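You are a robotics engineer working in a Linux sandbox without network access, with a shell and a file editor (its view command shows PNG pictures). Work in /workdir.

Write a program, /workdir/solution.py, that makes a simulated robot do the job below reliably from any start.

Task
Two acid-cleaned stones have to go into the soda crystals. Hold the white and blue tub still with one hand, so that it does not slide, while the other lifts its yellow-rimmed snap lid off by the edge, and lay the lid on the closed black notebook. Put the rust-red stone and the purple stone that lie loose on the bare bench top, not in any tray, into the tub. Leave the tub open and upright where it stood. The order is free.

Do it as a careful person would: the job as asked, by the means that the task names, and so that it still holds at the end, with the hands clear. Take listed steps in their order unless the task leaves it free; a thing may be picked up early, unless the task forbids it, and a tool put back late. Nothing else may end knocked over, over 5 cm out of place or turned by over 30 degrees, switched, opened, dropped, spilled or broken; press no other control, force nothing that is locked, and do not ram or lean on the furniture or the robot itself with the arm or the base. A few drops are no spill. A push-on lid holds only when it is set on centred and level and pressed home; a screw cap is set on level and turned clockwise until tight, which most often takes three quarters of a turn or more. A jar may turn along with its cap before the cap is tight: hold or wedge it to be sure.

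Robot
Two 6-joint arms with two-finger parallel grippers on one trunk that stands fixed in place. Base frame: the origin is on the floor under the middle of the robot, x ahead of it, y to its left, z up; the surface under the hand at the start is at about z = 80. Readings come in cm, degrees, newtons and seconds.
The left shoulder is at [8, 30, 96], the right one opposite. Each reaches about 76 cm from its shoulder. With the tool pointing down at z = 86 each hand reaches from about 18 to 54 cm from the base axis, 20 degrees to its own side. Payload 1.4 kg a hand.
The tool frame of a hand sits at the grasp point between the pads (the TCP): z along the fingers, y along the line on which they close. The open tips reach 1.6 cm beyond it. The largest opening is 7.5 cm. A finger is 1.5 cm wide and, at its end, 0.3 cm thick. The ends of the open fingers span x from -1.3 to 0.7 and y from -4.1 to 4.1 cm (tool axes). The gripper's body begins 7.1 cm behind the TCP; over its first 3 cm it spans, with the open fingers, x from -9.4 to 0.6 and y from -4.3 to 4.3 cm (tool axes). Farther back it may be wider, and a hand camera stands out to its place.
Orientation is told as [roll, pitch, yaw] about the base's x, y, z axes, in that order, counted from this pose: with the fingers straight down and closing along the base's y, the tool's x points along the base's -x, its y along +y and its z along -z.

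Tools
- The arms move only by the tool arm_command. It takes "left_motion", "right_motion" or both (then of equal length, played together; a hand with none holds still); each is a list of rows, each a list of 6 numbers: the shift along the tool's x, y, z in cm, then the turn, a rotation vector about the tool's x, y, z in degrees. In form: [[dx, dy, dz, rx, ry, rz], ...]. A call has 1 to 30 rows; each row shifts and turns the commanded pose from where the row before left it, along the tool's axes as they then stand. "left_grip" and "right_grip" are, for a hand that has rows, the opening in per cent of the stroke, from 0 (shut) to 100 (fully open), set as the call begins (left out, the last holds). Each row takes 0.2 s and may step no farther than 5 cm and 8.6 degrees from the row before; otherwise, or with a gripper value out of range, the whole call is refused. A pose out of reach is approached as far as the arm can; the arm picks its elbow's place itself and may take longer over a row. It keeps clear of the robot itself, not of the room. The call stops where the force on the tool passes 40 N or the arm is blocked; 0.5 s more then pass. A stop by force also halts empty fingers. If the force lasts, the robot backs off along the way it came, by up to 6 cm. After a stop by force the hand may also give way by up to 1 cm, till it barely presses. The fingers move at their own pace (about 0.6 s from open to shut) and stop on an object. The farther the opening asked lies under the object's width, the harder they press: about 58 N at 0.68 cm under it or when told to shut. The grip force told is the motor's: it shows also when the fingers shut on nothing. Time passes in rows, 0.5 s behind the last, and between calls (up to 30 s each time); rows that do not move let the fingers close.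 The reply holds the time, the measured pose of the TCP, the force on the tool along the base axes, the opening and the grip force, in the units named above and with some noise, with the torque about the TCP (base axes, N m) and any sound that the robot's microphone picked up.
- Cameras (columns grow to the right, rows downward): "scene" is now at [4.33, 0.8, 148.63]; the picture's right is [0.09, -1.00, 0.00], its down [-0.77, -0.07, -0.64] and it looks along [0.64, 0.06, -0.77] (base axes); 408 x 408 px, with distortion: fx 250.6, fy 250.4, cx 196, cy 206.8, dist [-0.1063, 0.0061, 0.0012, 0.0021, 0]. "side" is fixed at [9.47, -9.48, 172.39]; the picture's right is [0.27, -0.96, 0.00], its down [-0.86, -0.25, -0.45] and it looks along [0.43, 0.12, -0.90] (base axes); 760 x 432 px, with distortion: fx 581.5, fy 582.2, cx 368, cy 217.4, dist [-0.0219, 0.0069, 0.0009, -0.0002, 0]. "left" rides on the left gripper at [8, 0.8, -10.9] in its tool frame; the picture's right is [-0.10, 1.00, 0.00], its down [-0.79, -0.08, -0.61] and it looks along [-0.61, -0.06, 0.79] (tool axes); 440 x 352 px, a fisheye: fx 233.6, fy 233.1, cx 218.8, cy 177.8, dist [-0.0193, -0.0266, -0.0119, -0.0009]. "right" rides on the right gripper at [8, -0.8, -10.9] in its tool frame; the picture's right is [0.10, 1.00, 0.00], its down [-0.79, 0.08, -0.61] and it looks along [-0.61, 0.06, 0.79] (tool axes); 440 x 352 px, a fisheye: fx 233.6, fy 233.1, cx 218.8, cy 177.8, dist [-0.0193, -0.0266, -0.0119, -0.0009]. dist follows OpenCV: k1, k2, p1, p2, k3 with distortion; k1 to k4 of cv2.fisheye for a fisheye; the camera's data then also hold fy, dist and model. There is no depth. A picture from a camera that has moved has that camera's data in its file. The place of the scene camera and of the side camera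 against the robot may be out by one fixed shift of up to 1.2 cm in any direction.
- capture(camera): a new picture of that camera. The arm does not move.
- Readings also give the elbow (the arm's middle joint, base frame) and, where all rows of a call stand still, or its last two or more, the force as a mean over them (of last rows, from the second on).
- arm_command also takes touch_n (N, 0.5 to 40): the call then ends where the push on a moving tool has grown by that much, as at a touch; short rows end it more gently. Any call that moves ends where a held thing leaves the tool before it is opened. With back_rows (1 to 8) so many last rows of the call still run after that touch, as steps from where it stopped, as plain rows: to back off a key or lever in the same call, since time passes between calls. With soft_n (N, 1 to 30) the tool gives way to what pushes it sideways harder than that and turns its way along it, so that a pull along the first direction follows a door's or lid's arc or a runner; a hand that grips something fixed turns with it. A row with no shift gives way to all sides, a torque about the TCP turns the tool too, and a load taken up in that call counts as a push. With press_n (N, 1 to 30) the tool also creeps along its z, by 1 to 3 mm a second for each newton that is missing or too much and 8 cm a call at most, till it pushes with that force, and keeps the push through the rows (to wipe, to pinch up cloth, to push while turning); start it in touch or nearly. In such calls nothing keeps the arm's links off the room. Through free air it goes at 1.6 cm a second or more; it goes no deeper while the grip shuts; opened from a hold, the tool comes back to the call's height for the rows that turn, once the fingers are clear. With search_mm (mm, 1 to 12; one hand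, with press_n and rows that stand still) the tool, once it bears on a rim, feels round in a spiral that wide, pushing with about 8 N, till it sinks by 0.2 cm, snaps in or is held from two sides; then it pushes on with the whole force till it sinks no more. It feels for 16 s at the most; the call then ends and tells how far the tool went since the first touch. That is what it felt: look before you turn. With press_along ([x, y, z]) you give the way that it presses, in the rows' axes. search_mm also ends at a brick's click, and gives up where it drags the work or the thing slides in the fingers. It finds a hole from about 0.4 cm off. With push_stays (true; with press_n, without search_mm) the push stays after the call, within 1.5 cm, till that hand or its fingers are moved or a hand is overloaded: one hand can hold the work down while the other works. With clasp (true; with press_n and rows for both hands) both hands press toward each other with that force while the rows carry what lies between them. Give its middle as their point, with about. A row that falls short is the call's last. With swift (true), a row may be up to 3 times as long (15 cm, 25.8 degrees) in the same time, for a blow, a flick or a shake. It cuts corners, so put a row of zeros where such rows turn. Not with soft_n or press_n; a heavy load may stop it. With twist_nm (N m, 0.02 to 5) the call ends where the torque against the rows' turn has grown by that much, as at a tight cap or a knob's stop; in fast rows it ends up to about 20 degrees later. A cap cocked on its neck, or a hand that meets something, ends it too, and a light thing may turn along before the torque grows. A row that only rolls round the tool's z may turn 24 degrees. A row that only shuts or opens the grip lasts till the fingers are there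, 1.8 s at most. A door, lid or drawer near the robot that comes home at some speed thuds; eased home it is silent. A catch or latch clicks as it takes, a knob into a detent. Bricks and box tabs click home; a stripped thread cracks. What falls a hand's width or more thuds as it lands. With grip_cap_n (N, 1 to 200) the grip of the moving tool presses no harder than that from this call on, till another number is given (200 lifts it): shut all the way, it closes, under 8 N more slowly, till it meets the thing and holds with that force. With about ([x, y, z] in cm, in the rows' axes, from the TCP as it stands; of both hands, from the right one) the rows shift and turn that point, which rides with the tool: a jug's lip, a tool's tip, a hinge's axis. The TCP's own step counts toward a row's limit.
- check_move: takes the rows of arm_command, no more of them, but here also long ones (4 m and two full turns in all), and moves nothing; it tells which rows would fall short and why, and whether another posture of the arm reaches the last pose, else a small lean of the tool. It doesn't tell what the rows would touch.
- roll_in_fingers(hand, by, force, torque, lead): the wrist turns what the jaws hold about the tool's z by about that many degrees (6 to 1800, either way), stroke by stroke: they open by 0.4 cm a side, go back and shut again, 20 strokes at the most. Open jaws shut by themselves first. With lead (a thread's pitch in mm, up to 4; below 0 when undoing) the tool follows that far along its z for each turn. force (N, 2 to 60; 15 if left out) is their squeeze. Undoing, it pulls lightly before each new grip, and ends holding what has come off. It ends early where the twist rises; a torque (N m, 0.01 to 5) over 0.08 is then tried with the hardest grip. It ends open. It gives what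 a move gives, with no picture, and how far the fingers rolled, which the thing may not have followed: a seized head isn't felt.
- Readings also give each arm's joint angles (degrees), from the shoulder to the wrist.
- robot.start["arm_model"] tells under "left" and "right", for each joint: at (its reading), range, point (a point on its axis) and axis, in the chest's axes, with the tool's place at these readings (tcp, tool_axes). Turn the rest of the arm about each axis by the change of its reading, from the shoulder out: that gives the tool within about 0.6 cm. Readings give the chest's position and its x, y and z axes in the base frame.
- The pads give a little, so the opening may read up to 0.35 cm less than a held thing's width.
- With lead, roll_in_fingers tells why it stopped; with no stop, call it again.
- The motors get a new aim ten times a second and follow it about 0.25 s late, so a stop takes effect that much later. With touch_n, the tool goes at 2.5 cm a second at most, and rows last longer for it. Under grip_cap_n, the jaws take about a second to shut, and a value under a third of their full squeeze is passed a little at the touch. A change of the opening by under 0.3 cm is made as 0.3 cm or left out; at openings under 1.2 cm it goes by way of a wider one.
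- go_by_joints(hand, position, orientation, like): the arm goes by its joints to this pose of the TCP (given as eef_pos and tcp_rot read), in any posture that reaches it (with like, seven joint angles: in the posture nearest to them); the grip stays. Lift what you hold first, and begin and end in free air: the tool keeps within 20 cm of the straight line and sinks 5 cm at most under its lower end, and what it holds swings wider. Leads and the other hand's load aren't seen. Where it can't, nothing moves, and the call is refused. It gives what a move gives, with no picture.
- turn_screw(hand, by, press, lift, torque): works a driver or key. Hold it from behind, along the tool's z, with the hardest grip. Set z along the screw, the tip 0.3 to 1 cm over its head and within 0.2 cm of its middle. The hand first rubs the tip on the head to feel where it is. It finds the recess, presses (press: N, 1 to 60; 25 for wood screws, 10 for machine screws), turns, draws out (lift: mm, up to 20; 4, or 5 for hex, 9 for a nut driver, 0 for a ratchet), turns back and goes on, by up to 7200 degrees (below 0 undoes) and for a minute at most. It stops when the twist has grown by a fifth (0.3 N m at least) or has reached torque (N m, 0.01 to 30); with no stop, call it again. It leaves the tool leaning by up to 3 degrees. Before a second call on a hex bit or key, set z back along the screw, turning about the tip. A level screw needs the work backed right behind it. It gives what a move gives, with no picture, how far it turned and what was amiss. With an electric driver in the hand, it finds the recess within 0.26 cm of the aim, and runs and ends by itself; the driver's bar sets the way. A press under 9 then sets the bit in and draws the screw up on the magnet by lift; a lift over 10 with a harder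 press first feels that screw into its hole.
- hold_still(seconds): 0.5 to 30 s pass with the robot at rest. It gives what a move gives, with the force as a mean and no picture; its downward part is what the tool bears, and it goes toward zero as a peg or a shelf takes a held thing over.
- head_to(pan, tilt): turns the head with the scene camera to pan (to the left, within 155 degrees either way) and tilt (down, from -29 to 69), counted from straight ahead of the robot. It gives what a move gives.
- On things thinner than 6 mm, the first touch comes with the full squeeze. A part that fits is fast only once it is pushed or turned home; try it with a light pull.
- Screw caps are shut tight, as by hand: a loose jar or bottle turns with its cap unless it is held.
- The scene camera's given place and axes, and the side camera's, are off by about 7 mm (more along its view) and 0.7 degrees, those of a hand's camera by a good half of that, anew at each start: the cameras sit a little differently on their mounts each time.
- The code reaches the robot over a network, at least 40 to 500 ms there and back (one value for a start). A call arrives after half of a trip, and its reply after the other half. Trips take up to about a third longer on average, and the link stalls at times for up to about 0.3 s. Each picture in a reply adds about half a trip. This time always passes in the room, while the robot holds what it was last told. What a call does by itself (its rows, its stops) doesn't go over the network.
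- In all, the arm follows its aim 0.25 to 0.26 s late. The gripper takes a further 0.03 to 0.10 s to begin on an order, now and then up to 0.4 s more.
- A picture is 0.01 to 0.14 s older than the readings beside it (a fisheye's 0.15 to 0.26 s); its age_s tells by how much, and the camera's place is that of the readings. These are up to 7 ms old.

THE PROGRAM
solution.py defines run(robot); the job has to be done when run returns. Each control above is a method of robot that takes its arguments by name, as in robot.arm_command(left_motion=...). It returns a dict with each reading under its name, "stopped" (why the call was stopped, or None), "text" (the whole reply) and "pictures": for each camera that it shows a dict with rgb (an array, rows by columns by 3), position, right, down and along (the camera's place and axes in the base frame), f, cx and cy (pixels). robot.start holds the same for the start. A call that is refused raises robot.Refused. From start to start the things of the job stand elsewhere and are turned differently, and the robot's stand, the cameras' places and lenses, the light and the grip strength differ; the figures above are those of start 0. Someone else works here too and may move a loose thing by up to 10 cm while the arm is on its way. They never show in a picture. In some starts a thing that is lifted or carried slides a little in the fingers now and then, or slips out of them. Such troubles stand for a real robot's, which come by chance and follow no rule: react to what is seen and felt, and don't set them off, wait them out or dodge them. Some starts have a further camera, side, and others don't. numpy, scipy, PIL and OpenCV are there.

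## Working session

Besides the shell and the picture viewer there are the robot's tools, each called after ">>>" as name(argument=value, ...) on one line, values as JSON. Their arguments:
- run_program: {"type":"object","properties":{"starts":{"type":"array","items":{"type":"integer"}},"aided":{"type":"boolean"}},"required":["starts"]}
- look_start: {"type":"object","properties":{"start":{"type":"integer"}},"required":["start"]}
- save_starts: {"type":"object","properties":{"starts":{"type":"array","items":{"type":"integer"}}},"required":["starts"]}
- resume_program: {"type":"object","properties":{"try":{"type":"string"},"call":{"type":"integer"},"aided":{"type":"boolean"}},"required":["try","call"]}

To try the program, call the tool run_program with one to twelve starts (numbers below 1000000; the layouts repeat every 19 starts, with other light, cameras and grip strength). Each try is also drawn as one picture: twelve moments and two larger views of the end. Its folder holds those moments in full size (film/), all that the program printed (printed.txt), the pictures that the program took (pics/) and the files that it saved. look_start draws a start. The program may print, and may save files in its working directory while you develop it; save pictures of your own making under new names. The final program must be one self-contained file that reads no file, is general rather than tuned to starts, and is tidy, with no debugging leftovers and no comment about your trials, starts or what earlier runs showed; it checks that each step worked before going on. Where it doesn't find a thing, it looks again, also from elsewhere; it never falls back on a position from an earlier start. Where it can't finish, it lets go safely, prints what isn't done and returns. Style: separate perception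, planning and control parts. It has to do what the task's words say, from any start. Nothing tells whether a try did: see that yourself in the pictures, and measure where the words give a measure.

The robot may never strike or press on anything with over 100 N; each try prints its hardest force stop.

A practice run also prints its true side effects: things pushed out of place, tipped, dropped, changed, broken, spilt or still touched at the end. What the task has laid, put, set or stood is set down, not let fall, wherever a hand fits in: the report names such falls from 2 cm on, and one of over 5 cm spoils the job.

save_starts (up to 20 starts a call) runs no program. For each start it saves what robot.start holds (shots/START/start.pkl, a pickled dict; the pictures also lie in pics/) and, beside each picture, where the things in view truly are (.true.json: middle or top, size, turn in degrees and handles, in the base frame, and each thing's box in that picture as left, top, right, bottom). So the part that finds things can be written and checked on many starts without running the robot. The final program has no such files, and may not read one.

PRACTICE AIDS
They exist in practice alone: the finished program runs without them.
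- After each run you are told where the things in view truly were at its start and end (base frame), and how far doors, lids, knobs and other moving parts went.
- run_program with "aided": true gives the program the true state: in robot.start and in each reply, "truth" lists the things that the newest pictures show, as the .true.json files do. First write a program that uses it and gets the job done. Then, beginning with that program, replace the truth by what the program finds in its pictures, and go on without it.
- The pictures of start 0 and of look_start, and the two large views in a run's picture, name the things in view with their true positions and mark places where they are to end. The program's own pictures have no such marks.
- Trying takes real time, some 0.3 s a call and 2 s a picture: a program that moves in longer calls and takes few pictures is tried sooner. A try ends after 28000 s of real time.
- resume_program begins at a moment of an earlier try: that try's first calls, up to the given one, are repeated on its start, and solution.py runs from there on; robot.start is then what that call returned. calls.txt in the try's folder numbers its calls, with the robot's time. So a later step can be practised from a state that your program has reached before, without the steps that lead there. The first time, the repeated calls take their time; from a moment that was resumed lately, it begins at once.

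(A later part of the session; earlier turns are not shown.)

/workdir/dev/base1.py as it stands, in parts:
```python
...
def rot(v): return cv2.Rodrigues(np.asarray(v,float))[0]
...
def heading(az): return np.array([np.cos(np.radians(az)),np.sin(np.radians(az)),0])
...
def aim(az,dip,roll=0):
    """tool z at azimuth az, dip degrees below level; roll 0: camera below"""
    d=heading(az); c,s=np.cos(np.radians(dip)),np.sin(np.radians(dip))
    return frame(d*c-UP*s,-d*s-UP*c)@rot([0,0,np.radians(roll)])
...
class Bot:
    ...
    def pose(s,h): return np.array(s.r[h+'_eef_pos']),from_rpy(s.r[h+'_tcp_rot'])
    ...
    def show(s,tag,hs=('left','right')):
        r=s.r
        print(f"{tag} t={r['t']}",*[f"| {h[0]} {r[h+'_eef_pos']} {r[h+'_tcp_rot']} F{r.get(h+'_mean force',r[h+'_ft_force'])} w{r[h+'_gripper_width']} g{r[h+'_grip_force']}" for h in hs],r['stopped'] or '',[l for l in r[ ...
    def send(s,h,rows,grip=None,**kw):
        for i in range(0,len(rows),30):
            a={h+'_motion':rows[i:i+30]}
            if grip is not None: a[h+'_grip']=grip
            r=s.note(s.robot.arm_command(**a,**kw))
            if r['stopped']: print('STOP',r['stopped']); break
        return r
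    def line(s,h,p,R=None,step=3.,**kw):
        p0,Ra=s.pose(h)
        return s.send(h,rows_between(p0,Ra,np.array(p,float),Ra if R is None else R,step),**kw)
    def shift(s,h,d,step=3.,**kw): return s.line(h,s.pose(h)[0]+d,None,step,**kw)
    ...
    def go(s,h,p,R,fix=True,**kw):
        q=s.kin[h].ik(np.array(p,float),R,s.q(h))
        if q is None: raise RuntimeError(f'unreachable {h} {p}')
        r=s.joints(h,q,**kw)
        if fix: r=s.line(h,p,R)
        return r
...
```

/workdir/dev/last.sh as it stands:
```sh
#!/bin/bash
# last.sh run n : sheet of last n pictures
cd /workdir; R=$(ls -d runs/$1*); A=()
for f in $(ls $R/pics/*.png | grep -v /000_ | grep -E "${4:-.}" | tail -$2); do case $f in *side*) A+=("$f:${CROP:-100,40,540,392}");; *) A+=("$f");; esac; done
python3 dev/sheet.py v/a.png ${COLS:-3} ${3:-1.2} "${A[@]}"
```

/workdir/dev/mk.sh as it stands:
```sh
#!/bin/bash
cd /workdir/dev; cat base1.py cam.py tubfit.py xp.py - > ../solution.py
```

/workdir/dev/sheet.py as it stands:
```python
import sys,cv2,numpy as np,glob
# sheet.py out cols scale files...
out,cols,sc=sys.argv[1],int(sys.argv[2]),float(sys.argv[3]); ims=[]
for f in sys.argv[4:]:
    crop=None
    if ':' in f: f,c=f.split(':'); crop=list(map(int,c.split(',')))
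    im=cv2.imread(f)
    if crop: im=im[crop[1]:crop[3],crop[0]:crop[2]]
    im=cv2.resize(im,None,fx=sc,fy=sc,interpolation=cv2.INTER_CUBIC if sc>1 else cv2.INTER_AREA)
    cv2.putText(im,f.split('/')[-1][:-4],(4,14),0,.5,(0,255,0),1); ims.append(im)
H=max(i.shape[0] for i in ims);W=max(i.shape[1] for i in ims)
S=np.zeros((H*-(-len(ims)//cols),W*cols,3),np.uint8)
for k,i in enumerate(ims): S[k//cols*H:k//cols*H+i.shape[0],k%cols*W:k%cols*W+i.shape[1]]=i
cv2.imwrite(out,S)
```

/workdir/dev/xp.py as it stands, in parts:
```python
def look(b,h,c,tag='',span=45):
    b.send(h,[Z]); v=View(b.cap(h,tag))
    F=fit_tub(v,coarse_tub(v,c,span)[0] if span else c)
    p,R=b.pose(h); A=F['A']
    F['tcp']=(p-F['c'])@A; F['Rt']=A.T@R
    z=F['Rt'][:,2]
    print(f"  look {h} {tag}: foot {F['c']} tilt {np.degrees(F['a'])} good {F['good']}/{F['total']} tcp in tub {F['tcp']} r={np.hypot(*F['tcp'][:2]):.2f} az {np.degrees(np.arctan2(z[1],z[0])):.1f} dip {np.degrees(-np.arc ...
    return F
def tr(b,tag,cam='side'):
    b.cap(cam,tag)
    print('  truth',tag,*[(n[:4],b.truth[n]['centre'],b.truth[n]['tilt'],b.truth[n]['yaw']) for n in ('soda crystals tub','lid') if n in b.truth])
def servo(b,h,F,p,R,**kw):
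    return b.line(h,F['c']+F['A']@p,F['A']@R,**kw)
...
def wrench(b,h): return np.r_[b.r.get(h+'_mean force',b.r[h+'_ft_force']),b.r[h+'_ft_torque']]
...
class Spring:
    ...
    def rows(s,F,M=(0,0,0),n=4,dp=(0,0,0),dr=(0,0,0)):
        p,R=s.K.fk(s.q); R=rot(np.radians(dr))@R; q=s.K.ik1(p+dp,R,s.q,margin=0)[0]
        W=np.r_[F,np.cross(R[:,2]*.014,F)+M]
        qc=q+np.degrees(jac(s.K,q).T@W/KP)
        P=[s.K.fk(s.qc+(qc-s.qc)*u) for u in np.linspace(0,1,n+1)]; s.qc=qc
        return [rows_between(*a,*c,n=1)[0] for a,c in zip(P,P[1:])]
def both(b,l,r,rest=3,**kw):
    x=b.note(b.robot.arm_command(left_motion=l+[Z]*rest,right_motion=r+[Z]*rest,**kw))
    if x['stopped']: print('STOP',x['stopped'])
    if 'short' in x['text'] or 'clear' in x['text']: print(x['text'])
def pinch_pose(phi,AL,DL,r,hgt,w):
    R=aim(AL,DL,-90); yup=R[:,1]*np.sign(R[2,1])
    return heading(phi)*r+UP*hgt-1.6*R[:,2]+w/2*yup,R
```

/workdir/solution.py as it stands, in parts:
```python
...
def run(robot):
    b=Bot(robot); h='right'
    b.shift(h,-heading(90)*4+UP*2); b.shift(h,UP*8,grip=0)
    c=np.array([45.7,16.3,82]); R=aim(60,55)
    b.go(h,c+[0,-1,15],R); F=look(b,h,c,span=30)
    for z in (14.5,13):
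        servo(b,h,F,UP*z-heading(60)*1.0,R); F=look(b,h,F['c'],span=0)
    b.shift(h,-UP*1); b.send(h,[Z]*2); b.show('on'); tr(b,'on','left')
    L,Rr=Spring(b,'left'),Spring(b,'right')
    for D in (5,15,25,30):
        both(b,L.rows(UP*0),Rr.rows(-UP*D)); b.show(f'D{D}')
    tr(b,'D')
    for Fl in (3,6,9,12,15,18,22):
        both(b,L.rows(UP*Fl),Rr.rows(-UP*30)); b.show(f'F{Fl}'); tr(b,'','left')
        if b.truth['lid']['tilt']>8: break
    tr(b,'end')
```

View /workdir/v/a.png

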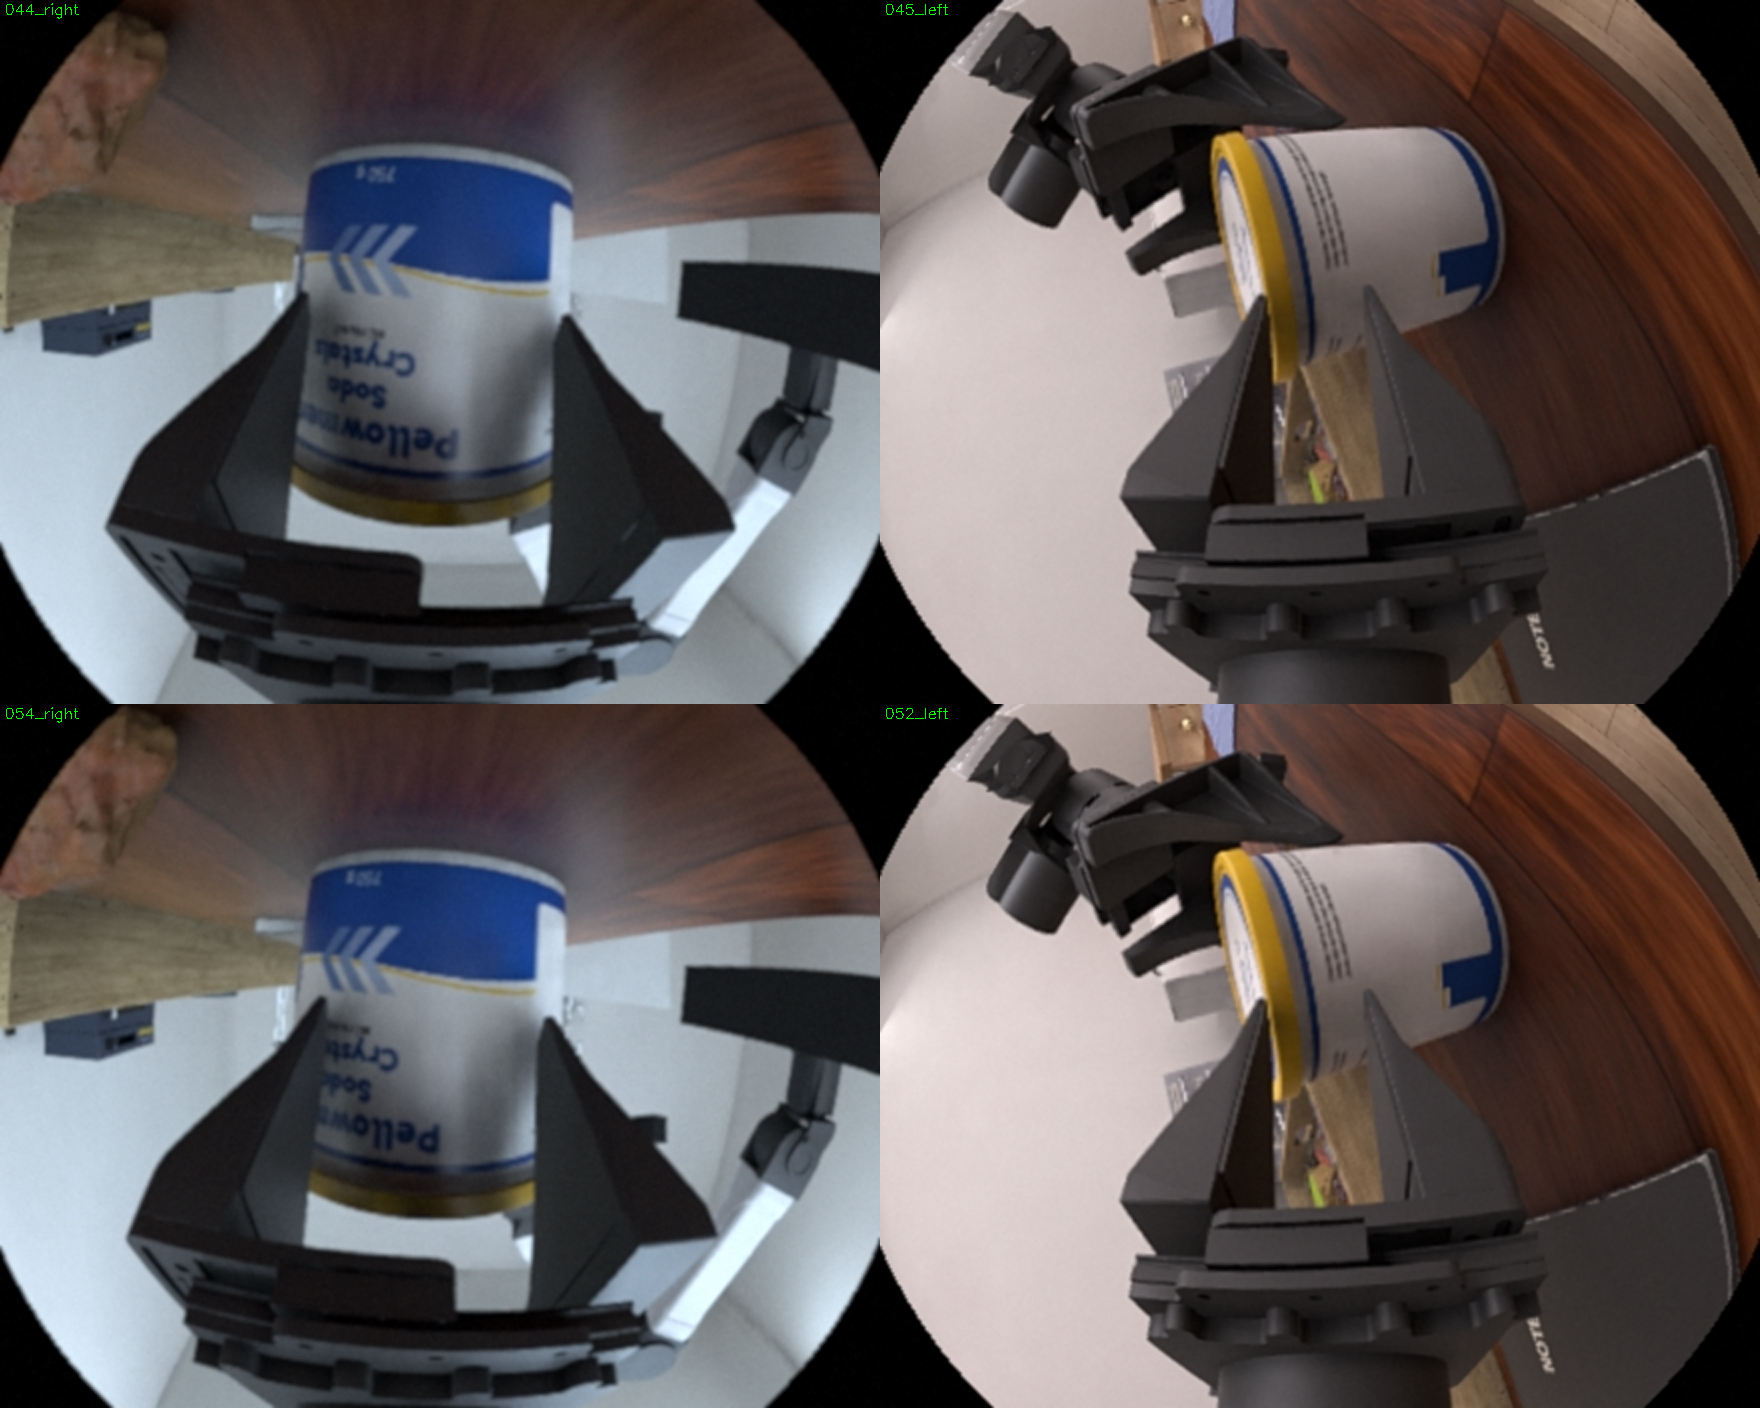

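```bash
cd /workdir; sed -i 's/R=aim(60,55)/R=aim(60,38)/' solution.py
```

```text
(no output)
```

>>> resume_program(try="005_start0", call=53, aided=true)

```text
start 0: the program ran to its end; ended at 96 s after 27 calls; force stops 0; side effects: soda tub is still touched; soda tub/cap is still touched; picture: runs/018_start0/film.png
truly, at the start (base frame, cm): soda crystals tub middle [44.2, 16.5, 85.4], turned 25.0 degrees; field-found jasper middle [51.2, 4.4, 81.4], turned -169.0 degrees; field-found fluorite middle [54.9, -4.7, 81.4], turned 132.0 degrees; lid middle [44.2, 16.5, 90.6], turned 25.0 degrees; notebook middle [47.0, 40.0, 80.6], turned -90.0 degrees; microfibre cloth middle [48.1, -50.1, 80.3], its own corners [[31.5, -33.1, 80.3], [31.3, -65.5, 80.4], [63.6, -66.3, 80.3], [63.8, -34.0, 80.5]], 100% lying open; nail brush middle [66.0, -36.0, 81.7], turned -80.0 degrees; green stilbite note middle [66.2, 33.4, 80.8], its own corners [[64.0, 36.4, 80.8], [63.9, 30.6, 80.8], [69.1, 31.7, 80.8], [68.8, 35.5, 80.8]], 100% lying open; peach stilbite on basalt middle [66.8, 33.2, 82.0], turned -90.0 degrees; green bismuth note middle [67.4, 27.0, 80.8], its own corners [[65.1, 29.3, 80.9], [64.6, 25.1, 80.8], [69.8, 24.3, 80.8], [69.6, 29.8, 80.8]], 100% lying open; bismuth crystal middle [67.2, 25.6, 81.6], turned -90.0 degrees; red agate geode middle [66.5, 40.5, 81.9], turned -90.0 degrees; big amethyst cluster middle [66.2, 17.7, 82.9], turned -90.0 degrees; alabaster slab middle [70.9, 27.0, 81.4], turned -90.0 degrees; long dark amethyst middle [70.5, 20.9, 82.4], turned -90.0 degrees; blue agate slice middle [71.4, 36.5, 81.1], turned -90.0 degrees
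truly, at the end (base frame, cm): soda crystals tub middle [45.6, 15.6, 86.0], turned 19.0 degrees; field-found jasper middle [51.2, 4.4, 81.4], turned -169.0 degrees; field-found fluorite middle [54.9, -4.7, 81.4], turned 132.0 degrees; lid middle [45.8, 14.8, 91.2], turned 19.0 degrees; notebook middle [47.0, 40.0, 80.6], turned -90.0 degrees; big amethyst cluster middle [66.2, 17.7, 82.9], turned -90.0 degrees; pale amethyst middle [70.9, 15.9, 82.9], turned -90.0 degrees; bismuth crystal middle [67.2, 25.6, 81.6], turned -90.0 degrees; green bismuth note middle [67.4, 27.0, 80.8], its own corners [[65.1, 29.3, 80.9], [64.6, 25.1, 80.8], [69.8, 24.3, 80.8], [69.6, 29.8, 80.8]], 100% lying open; long dark amethyst middle [70.5, 20.9, 82.4], turned -90.0 degrees; peach stilbite on basalt middle [66.8, 33.2, 82.0], turned -90.0 degrees; green stilbite note middle [66.2, 33.4, 80.8], its own corners [[64.0, 36.4, 80.8], [63.9, 30.6, 80.8], [69.1, 31.7, 80.8], [68.8, 35.5, 80.8]], 100% lying open; small dark amethyst middle [73.3, 15.1, 81.8], turned -90.0 degrees; porcelain streak plate middle [69.0, -2.0, 80.3], turned -90.0 degrees; alabaster slab middle [70.9, 27.0, 81.4], turned -90.0 degrees; green magnesite note middle [72.3, 28.1, 80.8], its own corners [[69.3, 30.3, 80.9], [70.0, 25.6, 80.8], [74.0, 24.8, 80.8], [74.9, 30.7, 80.8]], 100% lying open
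  look right : foot [45.89 16.59 82.23] tilt [ 4.61 -3.33] good 242/273 tcp in tub [ 0.65 -0.01 14.9 ] r=0.65 az 60.2 dip 43.7
  look right : foot [45.86 16.54 82.44] tilt [ 5.09 -3.4 ] good 113/137 tcp in tub [-0.39 -0.7  12.9 ] r=0.80 az 59.7 dip 39.8
  look right : foot [45.98 16.38 82.45] tilt [ 5.13 -3.4 ] good 113/136 tcp in tub [-0.69 -0.63 13.05] r=0.94 az 60.3 dip 38.2
on t=76.0 | l [42.33, 20.16, 90.65] [-71.2, 1.5, 27.7] F[-1.68, 1.18, 2.34] w0.96 g58.0 | r [44.59, 14.59, 94.89] [-0.7, -58.6, 60.8] F[2.55, 3.06, 0.66] w0.0 g44.1  
  truth on ('soda', [45.8, 15.2, 85.5], 2, 20.0) ('lid', [45.8, 15.1, 90.7], 2, 20.0)
D5 t=78.8 | l [42.34, 20.16, 90.65] [-71.2, 1.5, 27.7] F[-1.45, 1.58, 2.33] w0.96 g58.1 | r [44.47, 14.62, 94.55] [-0.2, -58.7, 60.4] F[3.34, 3.27, 5.32] w0.0 g44.1  
D15 t=81.0 | l [42.35, 20.17, 90.64] [-71.1, 1.5, 27.8] F[-1.51, 1.48, 2.02] w0.96 g58.1 | r [43.97, 14.36, 93.95] [0.8, -57.3, 59.8] F[0.12, 0.71, 13.92] w0.0 g43.7  
STOP stopped in row 7 (right hand): the arm was blocked; the commanded pose is now the measured one
D25 t=83.8 | l [42.35, 20.2, 90.77] [-71.4, 1.4, 27.7] F[-1.82, 2.08, 2.16] w0.96 g57.8 | r [44.1, 14.07, 94.66] [0.7, -58.4, 59.8] F[-0.07, 0.23, 24.02] w0.0 g44.6 stopped in row 7 (right hand): the arm was blocked; the commanded pose is now the measured one 
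D30 t=86.0 | l [42.35, 20.2, 90.76] [-71.4, 1.4, 27.7] F[0.06, 0.17, -0.24] w0.96 g58.0 | r [43.85, 14.23, 94.4] [2.2, -55.2, 59.0] F[-3.64, -3.95, 6.29] w0.0 g44.3  
  truth D ('soda', [45.8, 15.2, 85.5], 2, 20.0) ('lid', [45.8, 15.1, 90.8], 2, 20.0)
F3 t=88.8 | l [42.43, 20.15, 90.97] [-72.0, 1.2, 27.4] F[0.17, 0.02, -2.76] w0.93 g57.9 | r [43.9, 14.26, 94.46] [2.1, -55.4, 59.1] F[-2.89, -3.36, 6.4] w0.0 g44.8  
  truth  ('soda', [45.8, 15.3, 85.6], 3, 20.0) ('lid', [45.8, 15.0, 90.9], 3, 20.0)
F6 t=91.7 | l [42.48, 20.07, 91.28] [-72.8, 0.7, 27.0] F[1.18, 0.24, -4.98] w0.9 g57.8 | r [43.95, 14.36, 94.56] [2.0, -55.7, 59.2] F[-2.49, -3.37, 6.23] w0.0 g44.7  
  truth  ('soda', [45.8, 15.3, 85.7], 5, 19.0) ('lid', [45.9, 14.9, 91.0], 5, 19.0)
F9 t=94.4 | l [42.5, 20.01, 91.94] [-73.9, 0.4, 26.3] F[2.12, 0.71, -6.59] w0.87 g58.0 | r [44.14, 14.4, 94.79] [1.8, -56.2, 59.3] F[-2.34, -3.21, 6.66] w0.0 g44.5  
  truth  ('soda', [45.6, 15.6, 86.0], 9, 19.0) ('lid', [45.8, 14.8, 91.2], 9, 19.0)
  truth end ('soda', [45.6, 15.6, 86.0], 9, 19.0) ('lid', [45.8, 14.8, 91.2], 9, 19.0)
```

```bash
cd /workdir; grep -n " 7[5-7]\.[0-9] s" runs/018_start0/calls.txt; dev/mk.sh <<'E'
def run(robot):
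    b=Bot(robot); h='right'
    p,R=b.pose(h)
    x=b.send(h,[Z]*6,press_n=30,press_along=list(R.T@-UP),push_stays=True); b.show('press'); print(x['text'][:400])
    tr(b,'D','left')
    L=Spring(b,'left')
    for Fl in (3,6,9,12,15,18,22):
        b.send('left',L.rows(UP*Fl)+[Z]*3); b.show(f'F{Fl}'); tr(b,'','left')
        if b.truth['lid']['tilt']>8: break
    tr(b,'end')
E
```

```text
67:67 76.0 s arm_command
68:68 76.3 s capture
```

>>> resume_program(try="018_start0", call=68, aided=true)

```text
start 0: the program ran to its end; ended at 91 s after 11 calls; force stops 0; side effects: soda tub is still touched; soda tub/cap is still touched; picture: runs/019_start0/film.png
truly, at the start (base frame, cm): soda crystals tub middle [44.2, 16.5, 85.4], turned 25.0 degrees; field-found jasper middle [51.2, 4.4, 81.4], turned -169.0 degrees; field-found fluorite middle [54.9, -4.7, 81.4], turned 132.0 degrees; lid middle [44.2, 16.5, 90.6], turned 25.0 degrees; notebook middle [47.0, 40.0, 80.6], turned -90.0 degrees; microfibre cloth middle [48.1, -50.1, 80.3], its own corners [[31.5, -33.1, 80.3], [31.3, -65.5, 80.4], [63.6, -66.3, 80.3], [63.8, -34.0, 80.5]], 100% lying open; nail brush middle [66.0, -36.0, 81.7], turned -80.0 degrees; green stilbite note middle [66.2, 33.4, 80.8], its own corners [[64.0, 36.4, 80.8], [63.9, 30.6, 80.8], [69.1, 31.7, 80.8], [68.8, 35.5, 80.8]], 100% lying open; peach stilbite on basalt middle [66.8, 33.2, 82.0], turned -90.0 degrees; green bismuth note middle [67.4, 27.0, 80.8], its own corners [[65.1, 29.3, 80.9], [64.6, 25.1, 80.8], [69.8, 24.3, 80.8], [69.6, 29.8, 80.8]], 100% lying open; bismuth crystal middle [67.2, 25.6, 81.6], turned -90.0 degrees; red agate geode middle [66.5, 40.5, 81.9], turned -90.0 degrees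; big amethyst cluster middle [66.2, 17.7, 82.9], turned -90.0 degrees; alabaster slab middle [70.9, 27.0, 81.4], turned -90.0 degrees; long dark amethyst middle [70.5, 20.9, 82.4], turned -90.0 degrees; blue agate slice middle [71.4, 36.5, 81.1], turned -90.0 degrees
truly, at the end (base frame, cm): soda crystals tub middle [45.1, 15.4, 86.2], turned 18.0 degrees; field-found jasper middle [51.2, 4.4, 81.4], turned -169.0 degrees; field-found fluorite middle [54.9, -4.7, 81.4], turned 132.0 degrees; lid middle [45.6, 14.5, 91.3], turned 18.0 degrees; big amethyst cluster middle [66.2, 17.7, 82.9], turned -90.0 degrees; notebook middle [47.0, 40.0, 80.6], turned -90.0 degrees; bismuth crystal middle [67.2, 25.6, 81.6], turned -90.0 degrees; pale amethyst middle [70.9, 15.9, 82.9], turned -90.0 degrees; green bismuth note middle [67.4, 27.0, 80.8], its own corners [[65.1, 29.3, 80.9], [64.6, 25.1, 80.8], [69.8, 24.3, 80.8], [69.6, 29.8, 80.8]], 100% lying open; long dark amethyst middle [70.5, 20.9, 82.4], turned -90.0 degrees; small dark amethyst middle [73.3, 15.1, 81.8], turned -90.0 degrees; alabaster slab middle [70.9, 27.0, 81.4], turned -90.0 degrees; peach stilbite on basalt middle [66.8, 33.2, 82.0], turned -90.0 degrees; green stilbite note middle [66.2, 33.4, 80.8], its own corners [[64.0, 36.4, 80.8], [63.9, 30.6, 80.8], [69.1, 31.7, 80.8], [68.8, 35.5, 80.8]], 100% lying open; porcelain streak plate middle [69.0, -2.0, 80.3], turned -90.0 degrees; green magnesite note middle [72.3, 28.1, 80.8], its own corners [[69.3, 30.3, 80.9], [70.0, 25.6, 80.8], [74.0, 24.8, 80.8], [74.9, 30.7, 80.8]], 100% lying open
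press t=78.5 | l [42.34, 20.17, 90.66] [-71.2, 1.5, 27.7] F[-1.73, 1.15, 2.31] w0.96 g57.9 | r [45.26, 15.43, 94.63] [-3.7, -64.0, 63.5] F[0.7, 1.22, 4.08] w0.0 g44.2  
t: 78.5
left_eef_pos: [42.34, 20.17, 90.66]
left_tcp_rot: [-71.2, 1.5, 27.7]
left_ft_force: [-1.3, 1.7, 2.5]
left_mean force: [-1.73, 1.15, 2.31]
left_ft_torque: [-0.24, -0.11, 0.02]
left_gripper_width: 0.96
left_grip_force: 57.9
left_joint angles: [-10.6, 22.4, 0.0, 129.6, -12.0, 24.9, 44.3]
left_elbow: [17.93, 32.19, 120.38]
right_eef_pos: [45.26, 15.43, 94.63]
right_tcp_rot: [-3.7, -64.0, 63.5]
  truth D ('soda', [45.8, 15.2, 85.5], 2, 20.0) ('lid', [45.8, 15.1, 90.7], 2, 20.0)
F3 t=81.4 | l [42.37, 20.13, 90.73] [-71.4, 1.6, 27.8] F[-0.91, 0.43, -1.52] w0.96 g58.0 | r [45.77, 15.95, 94.62] [-5.5, -66.5, 65.2] F[-0.26, 0.09, 5.52] w0.0 g44.4  
  truth  ('soda', [45.8, 15.2, 85.5], 2, 20.0) ('lid', [45.8, 15.1, 90.8], 2, 20.0)
F6 t=84.2 | l [42.52, 19.96, 91.14] [-72.1, 1.4, 27.2] F[-0.03, -0.28, -3.46] w0.93 g58.0 | r [45.87, 16.05, 94.83] [-6.0, -67.1, 65.6] F[-0.21, -0.1, 5.38] w0.0 g44.8  
  truth  ('soda', [45.8, 15.2, 85.7], 4, 20.0) ('lid', [46.0, 14.8, 90.9], 4, 20.0)
F9 t=87.0 | l [42.56, 19.79, 91.81] [-73.5, 1.3, 26.3] F[3.0, 1.69, -3.99] w0.87 g58.4 | r [46.12, 16.11, 95.09] [-6.7, -67.9, 66.2] F[-0.42, -0.17, 5.16] w0.0 g44.3  
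  truth  ('soda', [45.6, 15.3, 86.0], 9, 19.0) ('lid', [45.9, 14.6, 91.2], 8, 19.0)
F12 t=89.8 | l [42.37, 19.72, 92.27] [-74.2, 1.7, 25.8] F[0.58, 0.28, -5.79] w0.87 g58.8 | r [46.22, 16.06, 95.2] [-7.0, -68.1, 66.2] F[0.23, -0.88, 5.21] w0.0 g44.3  
  truth  ('soda', [45.1, 15.4, 86.1], 12, 18.0) ('lid', [45.6, 14.5, 91.3], 11, 18.0)
  truth end ('soda', [45.1, 15.4, 86.2], 12, 18.0) ('lid', [45.6, 14.5, 91.3], 11, 18.0)
```

```bash
cd /workdir; dev/mk.sh <<'E'
def run(robot):
    b=Bot(robot); h='right'
    L,Rr=Spring(b,'left'),Spring(b,'right'); d=heading(110)
    for D in (8,15,20):
        both(b,L.rows(UP*0),Rr.rows(-UP*D)); b.show(f'D{D}')
    for Fl,H in ((4,0),(8,0),(11,2),(14,4),(17,6),(20,8)):
        both(b,L.rows(UP*Fl+d*H),Rr.rows(-UP*20)); b.show(f'F{Fl}'); tr(b,'','left')
        if b.truth['lid']['tilt']>10: break
    tr(b,'end')
E
```

```text
(no output)
```

>>> resume_program(try="018_start0", call=68, aided=true)

```text
start 0: the program ran to its end; ended at 98 s after 14 calls; force stops 0; side effects: soda tub is still touched; soda tub/cap is still touched; picture: runs/020_start0/film.png
truly, at the start (base frame, cm): soda crystals tub middle [44.2, 16.5, 85.4], turned 25.0 degrees; field-found jasper middle [51.2, 4.4, 81.4], turned -169.0 degrees; field-found fluorite middle [54.9, -4.7, 81.4], turned 132.0 degrees; lid middle [44.2, 16.5, 90.6], turned 25.0 degrees; notebook middle [47.0, 40.0, 80.6], turned -90.0 degrees; microfibre cloth middle [48.1, -50.1, 80.3], its own corners [[31.5, -33.1, 80.3], [31.3, -65.5, 80.4], [63.6, -66.3, 80.3], [63.8, -34.0, 80.5]], 100% lying open; nail brush middle [66.0, -36.0, 81.7], turned -80.0 degrees; green stilbite note middle [66.2, 33.4, 80.8], its own corners [[64.0, 36.4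, 80.8], [63.9, 30.6, 80.8], [69.1, 31.7, 80.8], [68.8, 35.5, 80.8]], 100% lying open; peach stilbite on basalt middle [66.8, 33.2, 82.0], turned -90.0 degrees; green bismuth note middle [67.4, 27.0, 80.8], its own corners [[65.1, 29.3, 80.9], [64.6, 25.1, 80.8], [69.8, 24.3, 80.8], [69.6, 29.8, 80.8]], 100% lying open; bismuth crystal middle [67.2, 25.6, 81.6], turned -90.0 degrees; red agate geode middle [66.5, 40.5, 81.9], turned -90.0 degrees; big amethyst cluster middle [66.2, 17.7, 82.9], turned -90.0 degrees; alabaster slab middle [70.9, 27.0, 81.4], turned -90.0 degrees; long dark amethyst middle [70.5, 20.9, 82.4], turned -90.0 degrees; blue agate slice middle [71.4, 36.5, 81.1], turned -90.0 degrees
truly, at the end (base frame, cm): soda crystals tub middle [45.3, 16.2, 86.3], turned 19.0 degrees; field-found jasper middle [51.2, 4.4, 81.4], turned -169.0 degrees; field-found fluorite middle [54.9, -4.7, 81.4], turned 132.0 degrees; lid middle [45.8, 15.0, 91.4], turned 19.0 degrees; big amethyst cluster middle [66.2, 17.7, 82.9], turned -90.0 degrees; notebook middle [47.0, 40.0, 80.6], turned -90.0 degrees; pale amethyst middle [70.9, 15.9, 82.9], turned -90.0 degrees; bismuth crystal middle [67.2, 25.6, 81.6], turned -90.0 degrees; long dark amethyst middle [70.5, 20.9, 82.4], turned -90.0 degrees; green bismuth note middle [67.4, 27.0, 80.8], its own corners [[65.1, 29.3, 80.9], [64.6, 25.1, 80.8], [69.8, 24.3, 80.8], [69.6, 29.8, 80.8]], 100% lying open; porcelain streak plate middle [69.0, -2.0, 80.3], turned -90.0 degrees; small dark amethyst middle [73.3, 15.1, 81.8], turned -90.0 degrees; peach stilbite on basalt middle [66.8, 33.2, 82.0], turned -90.0 degrees; green stilbite note middle [66.2, 33.4, 80.8], its own corners [[64.0, 36.4, 80.8], [63.9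, 30.6, 80.8], [69.1, 31.7, 80.8], [68.8, 35.5, 80.8]], 100% lying open; alabaster slab middle [70.9, 27.0, 81.4], turned -90.0 degrees; green magnesite note middle [72.3, 28.1, 80.8], its own corners [[69.3, 30.3, 80.9], [70.0, 25.6, 80.8], [74.0, 24.8, 80.8], [74.9, 30.7, 80.8]], 100% lying open
D8 t=78.8 | l [42.32, 20.17, 90.66] [-71.2, 1.5, 27.7] F[-1.55, 1.24, 2.36] w0.96 g57.7 | r [44.41, 14.52, 94.4] [0.0, -58.3, 60.2] F[2.37, 2.7, 8.23] w0.0 g44.4  
D15 t=81.0 | l [42.34, 20.18, 90.65] [-71.1, 1.6, 27.8] F[-1.67, 1.89, 2.18] w0.96 g57.8 | r [44.1, 14.41, 93.95] [0.9, -57.3, 59.7] F[0.63, 0.91, 13.98] w0.0 g44.4  
D20 t=83.3 | l [42.35, 20.19, 90.63] [-71.1, 1.6, 27.9] F[-1.88, 1.88, 1.91] w0.96 g57.8 | r [43.59, 14.05, 93.46] [1.7, -55.5, 59.1] F[0.47, 0.0, 19.54] w0.0 g44.3  
F4 t=85.5 | l [42.36, 20.16, 90.69] [-71.3, 1.6, 27.8] F[-2.72, 0.83, -2.46] w0.96 g58.3 | r [43.59, 14.05, 93.46] [1.7, -55.5, 59.1] F[0.47, -0.18, 19.06] w0.0 g44.1  
  truth  ('soda', [45.8, 15.2, 85.5], 1, 20.0) ('lid', [45.8, 15.1, 90.7], 1, 20.0)
F8 t=88.3 | l [42.45, 20.04, 90.84] [-71.6, 1.6, 27.7] F[0.6, 2.24, -5.47] w0.96 g57.9 | r [43.6, 13.98, 93.49] [1.7, -55.5, 59.1] F[-0.13, -0.48, 19.54] w0.0 g44.7  
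  truth  ('soda', [45.9, 15.2, 85.5], 2, 20.0) ('lid', [45.9, 15.0, 90.8], 2, 20.0)
F11 t=91.1 | l [42.51, 20.1, 90.94] [-71.8, 1.3, 27.5] F[1.46, -0.36, -8.8] w0.96 g57.8 | r [43.6, 13.98, 93.51] [1.7, -55.5, 59.1] F[-0.07, -0.92, 19.45] w0.0 g44.3  
  truth  ('soda', [45.9, 15.1, 85.5], 2, 20.0) ('lid', [45.9, 14.9, 90.8], 2, 20.0)
F14 t=93.9 | l [42.55, 20.18, 91.08] [-72.0, 1.0, 27.3] F[1.36, -2.75, -12.24] w0.93 g58.1 | r [43.67, 13.96, 93.57] [1.6, -55.6, 59.1] F[-0.16, -0.59, 19.25] w0.0 g44.6  
  truth  ('soda', [45.9, 15.1, 85.6], 3, 20.0) ('lid', [45.9, 14.9, 90.9], 3, 20.0)
F17 t=96.7 | l [42.52, 20.28, 92.62] [-74.7, -0.3, 26.1] F[0.18, -0.52, -8.55] w0.84 g57.9 | r [44.8, 12.8, 93.46] [-0.3, -54.9, 58.1] F[1.18, -2.35, 19.42] w0.0 g44.5  
  truth  ('soda', [45.3, 16.2, 86.3], 14, 19.0) ('lid', [45.8, 15.0, 91.4], 14, 19.0)
  truth end ('soda', [45.3, 16.2, 86.3], 14, 19.0) ('lid', [45.8, 15.0, 91.4], 14, 19.0)
```

```bash
cd /workdir; dev/mk.sh <<'E'
def run(robot):
    b=Bot(robot); h='right'
    b.send(h,[Z]*4,grip=0)
    for name,R,dv in (('down',aim(0,90),[0,1,0]),('slanted side down',aim(0,115),[0,1,0]),('straight side down',aim(0,65),[0,1,0]),('outer face',rot([np.radians(25),0,0])@aim(0,90),[1,0,0])):
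        b.go(h,[36,-18,84],R); b.send(h,[Z]*3); f0=wrench(b,h)[:3]
        b.shift(h,[0,0,-3]); b.send(h,[Z]*2); b.line(h,b.pose(h)[0]+[0,0,.01],R)
        S=Spring(b,h); dv=np.array(dv); N=10; out=[]
        b.send(h,S.rows(-UP*N)+[Z]*3); b.show(name,[h])
        for y in (8,14,18,0,-14,-18):
            b.send(h,S.rows(-UP*N+dv*y,n=6)+[Z]*3); w=wrench(b,h); print('   ',y,(b.pose(h)[0]@dv).round(2),(w[:3]@dv).round(1),w[2].round(1),b.r['stopped'] or '')
        b.send(h,S.rows(UP*0,n=6)+[Z]*3)
        b.shift(h,[0,0,5])
E
```

```text
(no output)
```

>>> run_program(starts=[0], aided=true)

```text
start 0: the program ran to its end; ended at 122 s after 61 calls; force stops 0; side effects: none; picture: runs/021_start0/film.png
truly, at the start (base frame, cm): soda crystals tub middle [44.2, 16.5, 85.4], turned 25.0 degrees; field-found jasper middle [51.2, 4.4, 81.4], turned -169.0 degrees; field-found fluorite middle [54.9, -4.7, 81.4], turned 132.0 degrees; lid middle [44.2, 16.5, 90.6], turned 25.0 degrees; notebook middle [47.0, 40.0, 80.6], turned -90.0 degrees; microfibre cloth middle [48.1, -50.1, 80.3], its own corners [[31.5, -33.1, 80.3], [31.3, -65.5, 80.4], [63.6, -66.3, 80.3], [63.8, -34.0, 80.5]], 100% lying open; nail brush middle [66.0, -36.0, 81.7], turned -80.0 degrees; green stilbite note middle [66.2, 33.4, 80.8], its own corners [[64.0, 36.4, 80.8], [63.9, 30.6, 80.8], [69.1, 31.7, 80.8], [68.8, 35.5, 80.8]], 100% lying open; peach stilbite on basalt middle [66.8, 33.2, 82.0], turned -90.0 degrees; green bismuth note middle [67.4, 27.0, 80.8], its own corners [[65.1, 29.3, 80.9], [64.6, 25.1, 80.8], [69.8, 24.3, 80.8], [69.6, 29.8, 80.8]], 100% lying open; bismuth crystal middle [67.2, 25.6, 81.6], turned -90.0 degrees; red agate geode middle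 [66.5, 40.5, 81.9], turned -90.0 degrees; big amethyst cluster middle [66.2, 17.7, 82.9], turned -90.0 degrees; alabaster slab middle [70.9, 27.0, 81.4], turned -90.0 degrees; long dark amethyst middle [70.5, 20.9, 82.4], turned -90.0 degrees; blue agate slice middle [71.4, 36.5, 81.1], turned -90.0 degrees
truly, at the end (base frame, cm): soda crystals tub middle [44.2, 16.5, 85.4], turned 25.0 degrees; field-found jasper middle [51.2, 4.4, 81.4], turned -169.0 degrees; field-found fluorite middle [54.9, -4.7, 81.4], turned 132.0 degrees; lid middle [44.2, 16.5, 90.6], turned 25.0 degrees; notebook middle [47.0, 40.0, 80.6], turned -90.0 degrees; green stilbite note middle [66.2, 33.4, 80.8], its own corners [[64.0, 36.4, 80.8], [63.9, 30.6, 80.8], [69.1, 31.7, 80.8], [68.8, 35.5, 80.8]], 100% lying open; peach stilbite on basalt middle [66.8, 33.2, 82.0], turned -90.0 degrees; green bismuth note middle [67.4, 27.0, 80.8], its own corners [[65.1, 29.3, 80.9], [64.6, 25.1, 80.8], [69.8, 24.3, 80.8], [69.6, 29.8, 80.8]], 100% lying open; bismuth crystal middle [67.2, 25.6, 81.6], turned -90.0 degrees; red agate geode middle [66.5, 40.5, 81.9], turned -90.0 degrees; big amethyst cluster middle [66.2, 17.7, 82.9], turned -90.0 degrees; alabaster slab middle [70.9, 27.0, 81.4], turned -90.0 degrees; long dark amethyst middle [70.5, 20.9, 82.4], turned -90.0 degrees; blue agate slice middle [71.4, 36.5, 81.1], turned -90.0 degrees; dark blue dyed geode half middle [66.1, 49.9, 81.7], turned -90.0 degrees; green magnesite note middle [72.3, 28.1, 80.8], its own corners [[69.3, 30.3, 80.9], [70.0, 25.6, 80.8], [74.0, 24.8, 80.8], [74.9, 30.7, 80.8]], 100% lying open
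down t=12.0 | r [35.94, -18.01, 81.42] [-0.1, -0.2, -0.1] F[0.0, 0.11, 12.36] w0.0 g44.4  
    8 -17.6 -6.6 12.8 
    14 -17.38 -11.8 12.7 
    18 -15.2 -12.0 12.0 
    0 -15.82 3.8 11.5 
    -14 -17.75 13.5 12.9 
    -18 -20.28 13.1 12.8 
slanted side down t=41.7 | r [36.21, -17.95, 81.0] [0.1, 24.6, -0.2] F[-0.45, 0.59, 11.24] w0.0 g44.5  
    8 -17.5 -5.1 10.6 
    14 -16.99 -11.3 10.9 
    18 -15.31 -12.4 11.2 
    0 -16.09 4.0 11.2 
    -14 -18.28 12.6 11.5 
    -18 -20.64 12.8 11.7 
straight side down t=72.2 | r [36.03, -17.66, 82.11] [0.3, -25.2, -0.1] F[-2.26, -1.2, 16.91] w0.0 g44.8  
    8 -17.32 -7.7 18.2 
    14 -17.13 -13.3 18.1 
    18 -17.03 -15.1 16.9 
    0 -17.73 0.2 17.0 
    -14 -18.28 11.0 17.2 
    -18 -18.43 15.6 16.8 
outer face t=102.3 | r [36.31, -18.09, 81.18] [25.0, 0.0, 0.3] F[2.25, -0.41, 11.69] w0.0 g44.9  
    8 36.58 -7.1 10.9 
    14 36.87 -12.8 11.6 
    18 39.22 -14.4 11.8 
    0 38.58 5.4 11.0 
    -14 34.27 12.1 12.2 
    -18 22.85 -2.2 0.8
```

```bash
cd /workdir; dev/mk.sh <<'E'
def run(robot):
    b=Bot(robot)
    b.shift('left',-heading(-62)*3,grip=100)
    G=look(b,'left',np.array([44.68,15.9,79.14]),span=0)
    for r in (8,6.3,5.6):
        p,R=pinch_pose(95,-75,40,r,7.2,7.5)
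        servo(b,'left',G,p,R); G=look(b,'left',G['c'],span=0)
    b.send('left',[Z]*2); b.show('start'); tr(b,'','right')
    L,Rr=Spring(b,'left'),Spring(b,'right'); d=heading(95)
    for P in (4,9,15):
        both(b,L.rows(-d*P-UP*0),Rr.rows(d*P-UP*1)); b.show(f'P{P}'); tr(b,'','right')
    z0=b.pose('left')[0][2]
    for D in (2,4,6,8,10,12,15,18):
        both(b,L.rows(-d*P-UP*D),Rr.rows(d*P-UP*1)); b.show(f'D{D}')
        if b.pose('left')[0][2]<z0-2.5: break
    tr(b,'','right'); tr(b,'','left')
E
```

```text
(no output)
```

>>> resume_program(try="007_start0", call=36, aided=true)

```text
start 0: the program ran to its end; ended at 83 s after 30 calls; force stops 0; side effects: soda tub is still touched; soda tub/cap is still touched; picture: runs/022_start0/film.png
truly, at the start (base frame, cm): soda crystals tub middle [44.2, 16.5, 85.4], turned 25.0 degrees; field-found jasper middle [51.2, 4.4, 81.4], turned -169.0 degrees; field-found fluorite middle [54.9, -4.7, 81.4], turned 132.0 degrees; lid middle [44.2, 16.5, 90.6], turned 25.0 degrees; notebook middle [47.0, 40.0, 80.6], turned -90.0 degrees; microfibre cloth middle [48.1, -50.1, 80.3], its own corners [[31.5, -33.1, 80.3], [31.3, -65.5, 80.4], [63.6, -66.3, 80.3], [63.8, -34.0, 80.5]], 100% lying open; nail brush middle [66.0, -36.0, 81.7], turned -80.0 degrees; green stilbite note middle [66.2, 33.4, 80.8], its own corners [[64.0, 36.4, 80.8], [63.9, 30.6, 80.8], [69.1, 31.7, 80.8], [68.8, 35.5, 80.8]], 100% lying open; peach stilbite on basalt middle [66.8, 33.2, 82.0], turned -90.0 degrees; green bismuth note middle [67.4, 27.0, 80.8], its own corners [[65.1, 29.3, 80.9], [64.6, 25.1, 80.8], [69.8, 24.3, 80.8], [69.6, 29.8, 80.8]], 100% lying open; bismuth crystal middle [67.2, 25.6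, 81.6], turned -90.0 degrees; red agate geode middle [66.5, 40.5, 81.9], turned -90.0 degrees; big amethyst cluster middle [66.2, 17.7, 82.9], turned -90.0 degrees; alabaster slab middle [70.9, 27.0, 81.4], turned -90.0 degrees; long dark amethyst middle [70.5, 20.9, 82.4], turned -90.0 degrees; blue agate slice middle [71.4, 36.5, 81.1], turned -90.0 degrees
truly, at the end (base frame, cm): soda crystals tub middle [44.2, 17.0, 85.4], turned 27.0 degrees; field-found jasper middle [51.2, 4.4, 81.4], turned -169.0 degrees; field-found fluorite middle [54.9, -4.7, 81.4], turned 132.0 degrees; lid middle [44.2, 17.1, 90.7], turned 27.0 degrees; notebook middle [47.0, 40.0, 80.6], turned -90.0 degrees; big amethyst cluster middle [66.2, 17.7, 82.9], turned -90.0 degrees; bismuth crystal middle [67.2, 25.6, 81.6], turned -90.0 degrees; green bismuth note middle [67.4, 27.0, 80.8], its own corners [[65.1, 29.3, 80.9], [64.6, 25.1, 80.8], [69.8, 24.3, 80.8], [69.6, 29.8, 80.8]], 100% lying open; pale amethyst middle [70.9, 15.9, 82.9], turned -90.0 degrees; long dark amethyst middle [70.5, 20.9, 82.4], turned -90.0 degrees; green stilbite note middle [66.2, 33.4, 80.8], its own corners [[64.0, 36.4, 80.8], [63.9, 30.6, 80.8], [69.1, 31.7, 80.8], [68.8, 35.5, 80.8]], 100% lying open; peach stilbite on basalt middle [66.8, 33.2, 82.0], turned -90.0 degrees; porcelain streak plate middle [69.0, -2.0, 80.3], turned -90.0 degrees; small dark amethyst middle [73.3, 15.1, 81.8], turned -90.0 degrees; alabaster slab middle [70.9, 27.0, 81.4], turned -90.0 degrees; green magnesite note middle [72.3, 28.1, 80.8], its own corners [[69.3, 30.3, 80.9], [70.0, 25.6, 80.8], [74.0, 24.8, 80.8], [74.9, 30.7, 80.8]], 100% lying open
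.2
start t=54.5 | l [44.36, 20.67, 90.41] [-49.8, 1.5, 15.1] F[4.05, 1.93, -0.47] w7.5 g0.0 | r [43.85, 12.9, 87.4] [-7.1, -65.0, 96.7] F[-3.37, -3.11, 0.82] w7.5 g0.1  
  truth  ('soda', [44.3, 16.8, 85.4], 0, 26.0) ('lid', [44.3, 16.8, 90.6], 0, 26.0)
P4 t=57.3 | l [44.12, 20.45, 90.45] [-49.9, 2.0, 15.0] F[4.14, 5.43, -0.35] w7.5 g0.1 | r [43.81, 13.1, 87.28] [-6.9, -64.9, 96.6] F[-4.14, -6.47, 1.6] w7.5 g0.0  
  truth  ('soda', [44.3, 16.8, 85.4], 0, 26.0) ('lid', [44.3, 16.8, 90.6], 0, 26.0)
P9 t=60.1 | l [44.06, 20.3, 90.49] [-50.1, 1.8, 14.8] F[3.76, 9.08, -0.51] w7.5 g0.1 | r [43.75, 13.26, 87.34] [-6.9, -64.9, 96.7] F[-4.35, -10.94, 1.11] w7.5 g0.2  
  truth  ('soda', [44.3, 16.8, 85.4], 0, 26.0) ('lid', [44.3, 16.8, 90.6], 0, 26.0)
P15 t=62.9 | l [44.0, 20.17, 90.59] [-50.2, 1.9, 14.7] F[0.18, 14.16, -0.29] w7.5 g0.2 | r [43.71, 13.47, 87.47] [-7.4, -65.1, 97.3] F[2.11, -12.2, 1.5] w7.5 g0.5  
  truth  ('soda', [44.3, 16.8, 85.4], 1, 26.0) ('lid', [44.3, 16.7, 90.7], 1, 26.0)
D2 t=65.7 | l [43.96, 20.14, 90.38] [-49.5, 1.8, 14.6] F[0.77, 12.88, 1.78] w7.5 g0.1 | r [43.71, 13.47, 87.46] [-7.4, -65.1, 97.3] F[1.6, -12.27, 1.15] w7.5 g0.0  
D4 t=68.0 | l [43.32, 20.03, 89.78] [-47.8, 3.3, 14.2] F[-4.48, 9.31, 0.81] w7.5 g0.2 | r [43.73, 13.65, 87.58] [-8.5, -65.3, 98.4] F[1.86, -11.38, 0.84] w7.5 g0.2  
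D6 t=70.3 | l [43.23, 20.07, 89.35] [-47.2, 3.5, 14.1] F[-0.11, 9.93, 2.77] w7.5 g0.2 | r [43.66, 13.73, 87.59] [-8.6, -65.3, 98.6] F[1.79, -11.25, 1.14] w7.5 g0.0  
D8 t=72.6 | l [43.22, 20.07, 89.31] [-47.1, 3.5, 14.1] F[-0.75, 10.99, 4.48] w7.5 g0.1 | r [43.66, 13.73, 87.59] [-8.6, -65.3, 98.6] F[1.51, -11.25, 0.24] w7.5 g0.1  
D10 t=74.8 | l [43.19, 20.07, 89.25] [-47.0, 3.5, 14.2] F[-1.3, 10.31, 5.73] w7.5 g0.2 | r [43.67, 13.73, 87.58] [-8.6, -65.3, 98.6] F[2.32, -11.49, 0.7] w7.5 g0.0  
D12 t=77.1 | l [43.19, 20.09, 89.21] [-46.9, 3.5, 14.2] F[-2.98, 9.16, 7.7] w7.5 g0.5 | r [43.67, 13.73, 87.58] [-8.6, -65.3, 98.6] F[1.56, -11.49, 0.82] w7.5 g0.2  
D15 t=79.3 | l [43.22, 20.13, 89.15] [-46.8, 3.5, 14.2] F[-2.52, 9.15, 10.57] w7.5 g0.2 | r [43.67, 13.72, 87.57] [-8.6, -65.3, 98.5] F[1.88, -11.53, 0.57] w7.5 g0.3  
D18 t=81.6 | l [43.19, 20.17, 89.08] [-46.6, 3.4, 14.2] F[-2.11, 9.1, 13.55] w7.5 g0.4 | r [43.67, 13.72, 87.56] [-8.6, -65.3, 98.5] F[1.47, -11.49, 0.44] w7.5 g0.0  
  truth  ('soda', [44.2, 17.0, 85.4], 1, 27.0) ('lid', [44.2, 17.1, 90.7], 1, 27.0)
  truth  ('soda', [44.2, 17.0, 85.4], 0, 27.0) ('lid', [44.2, 17.1, 90.7], 1, 27.0)
```

```bash
cd /workdir; cut -c1-200 runs/022_start0/printed.txt | head -12; dev/last.sh 022 6 1.0
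```

```text
  look left : foot [44.77 15.94 79.34] tilt [-0.82  0.66] good 145/145 tcp in tub [-6.34 10.15 10.63] r=11.97 az -62.2 dip 21.2
  look left : foot [44.19 16.02 79.44] tilt [-0.48  1.36] good 278/281 tcp in tub [ 0.14  7.06 11.21] r=7.06 az -74.5 dip 38.6
  look left : foot [44.22 16.14 79.41] tilt [-0.37  1.34] good 271/278 tcp in tub [-0.1   5.08 10.81] r=5.08 az -75.6 dip 39.6
  look left : foot [44.21 16.15 79.39] tilt [-0.32  1.34] good 269/278 tcp in tub [-0.1   4.46 11.05] r=4.46 az -75.0 dip 40.2
start t=54.5 | l [44.36, 20.67, 90.41] [-49.8, 1.5, 15.1] F[4.05, 1.93, -0.47] w7.5 g0.0 | r [43.85, 12.9, 87.4] [-7.1, -65.0, 96.7] F[-3.37, -3.11, 0.82] w7.5 g0.1  
  truth  ('soda', [44.3, 16.8, 85.4], 0, 26.0) ('lid', [44.3, 16.8, 90.6], 0, 26.0)
P4 t=57.3 | l [44.12, 20.45, 90.45] [-49.9, 2.0, 15.0] F[4.14, 5.43, -0.35] w7.5 g0.1 | r [43.81, 13.1, 87.28] [-6.9, -64.9, 96.6] F[-4.14, -6.47, 1.6] w7.5 g0.0  
  truth  ('soda', [44.3, 16.8, 85.4], 0, 26.0) ('lid', [44.3, 16.8, 90.6], 0, 26.0)
P9 t=60.1 | l [44.06, 20.3, 90.49] [-50.1, 1.8, 14.8] F[3.76, 9.08, -0.51] w7.5 g0.1 | r [43.75, 13.26, 87.34] [-6.9, -64.9, 96.7] F[-4.35, -10.94, 1.11] w7.5 g0.2  
  truth  ('soda', [44.3, 16.8, 85.4], 0, 26.0) ('lid', [44.3, 16.8, 90.6], 0, 26.0)
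P15 t=62.9 | l [44.0, 20.17, 90.59] [-50.2, 1.9, 14.7] F[0.18, 14.16, -0.29] w7.5 g0.2 | r [43.71, 13.47, 87.47] [-7.4, -65.1, 97.3] F[2.11, -12.2, 1.5] w7.5 g0.5  
  truth  ('soda', [44.3, 16.8, 85.4], 1, 26.0) ('lid', [44.3, 16.7, 90.7], 1, 26.0)
```

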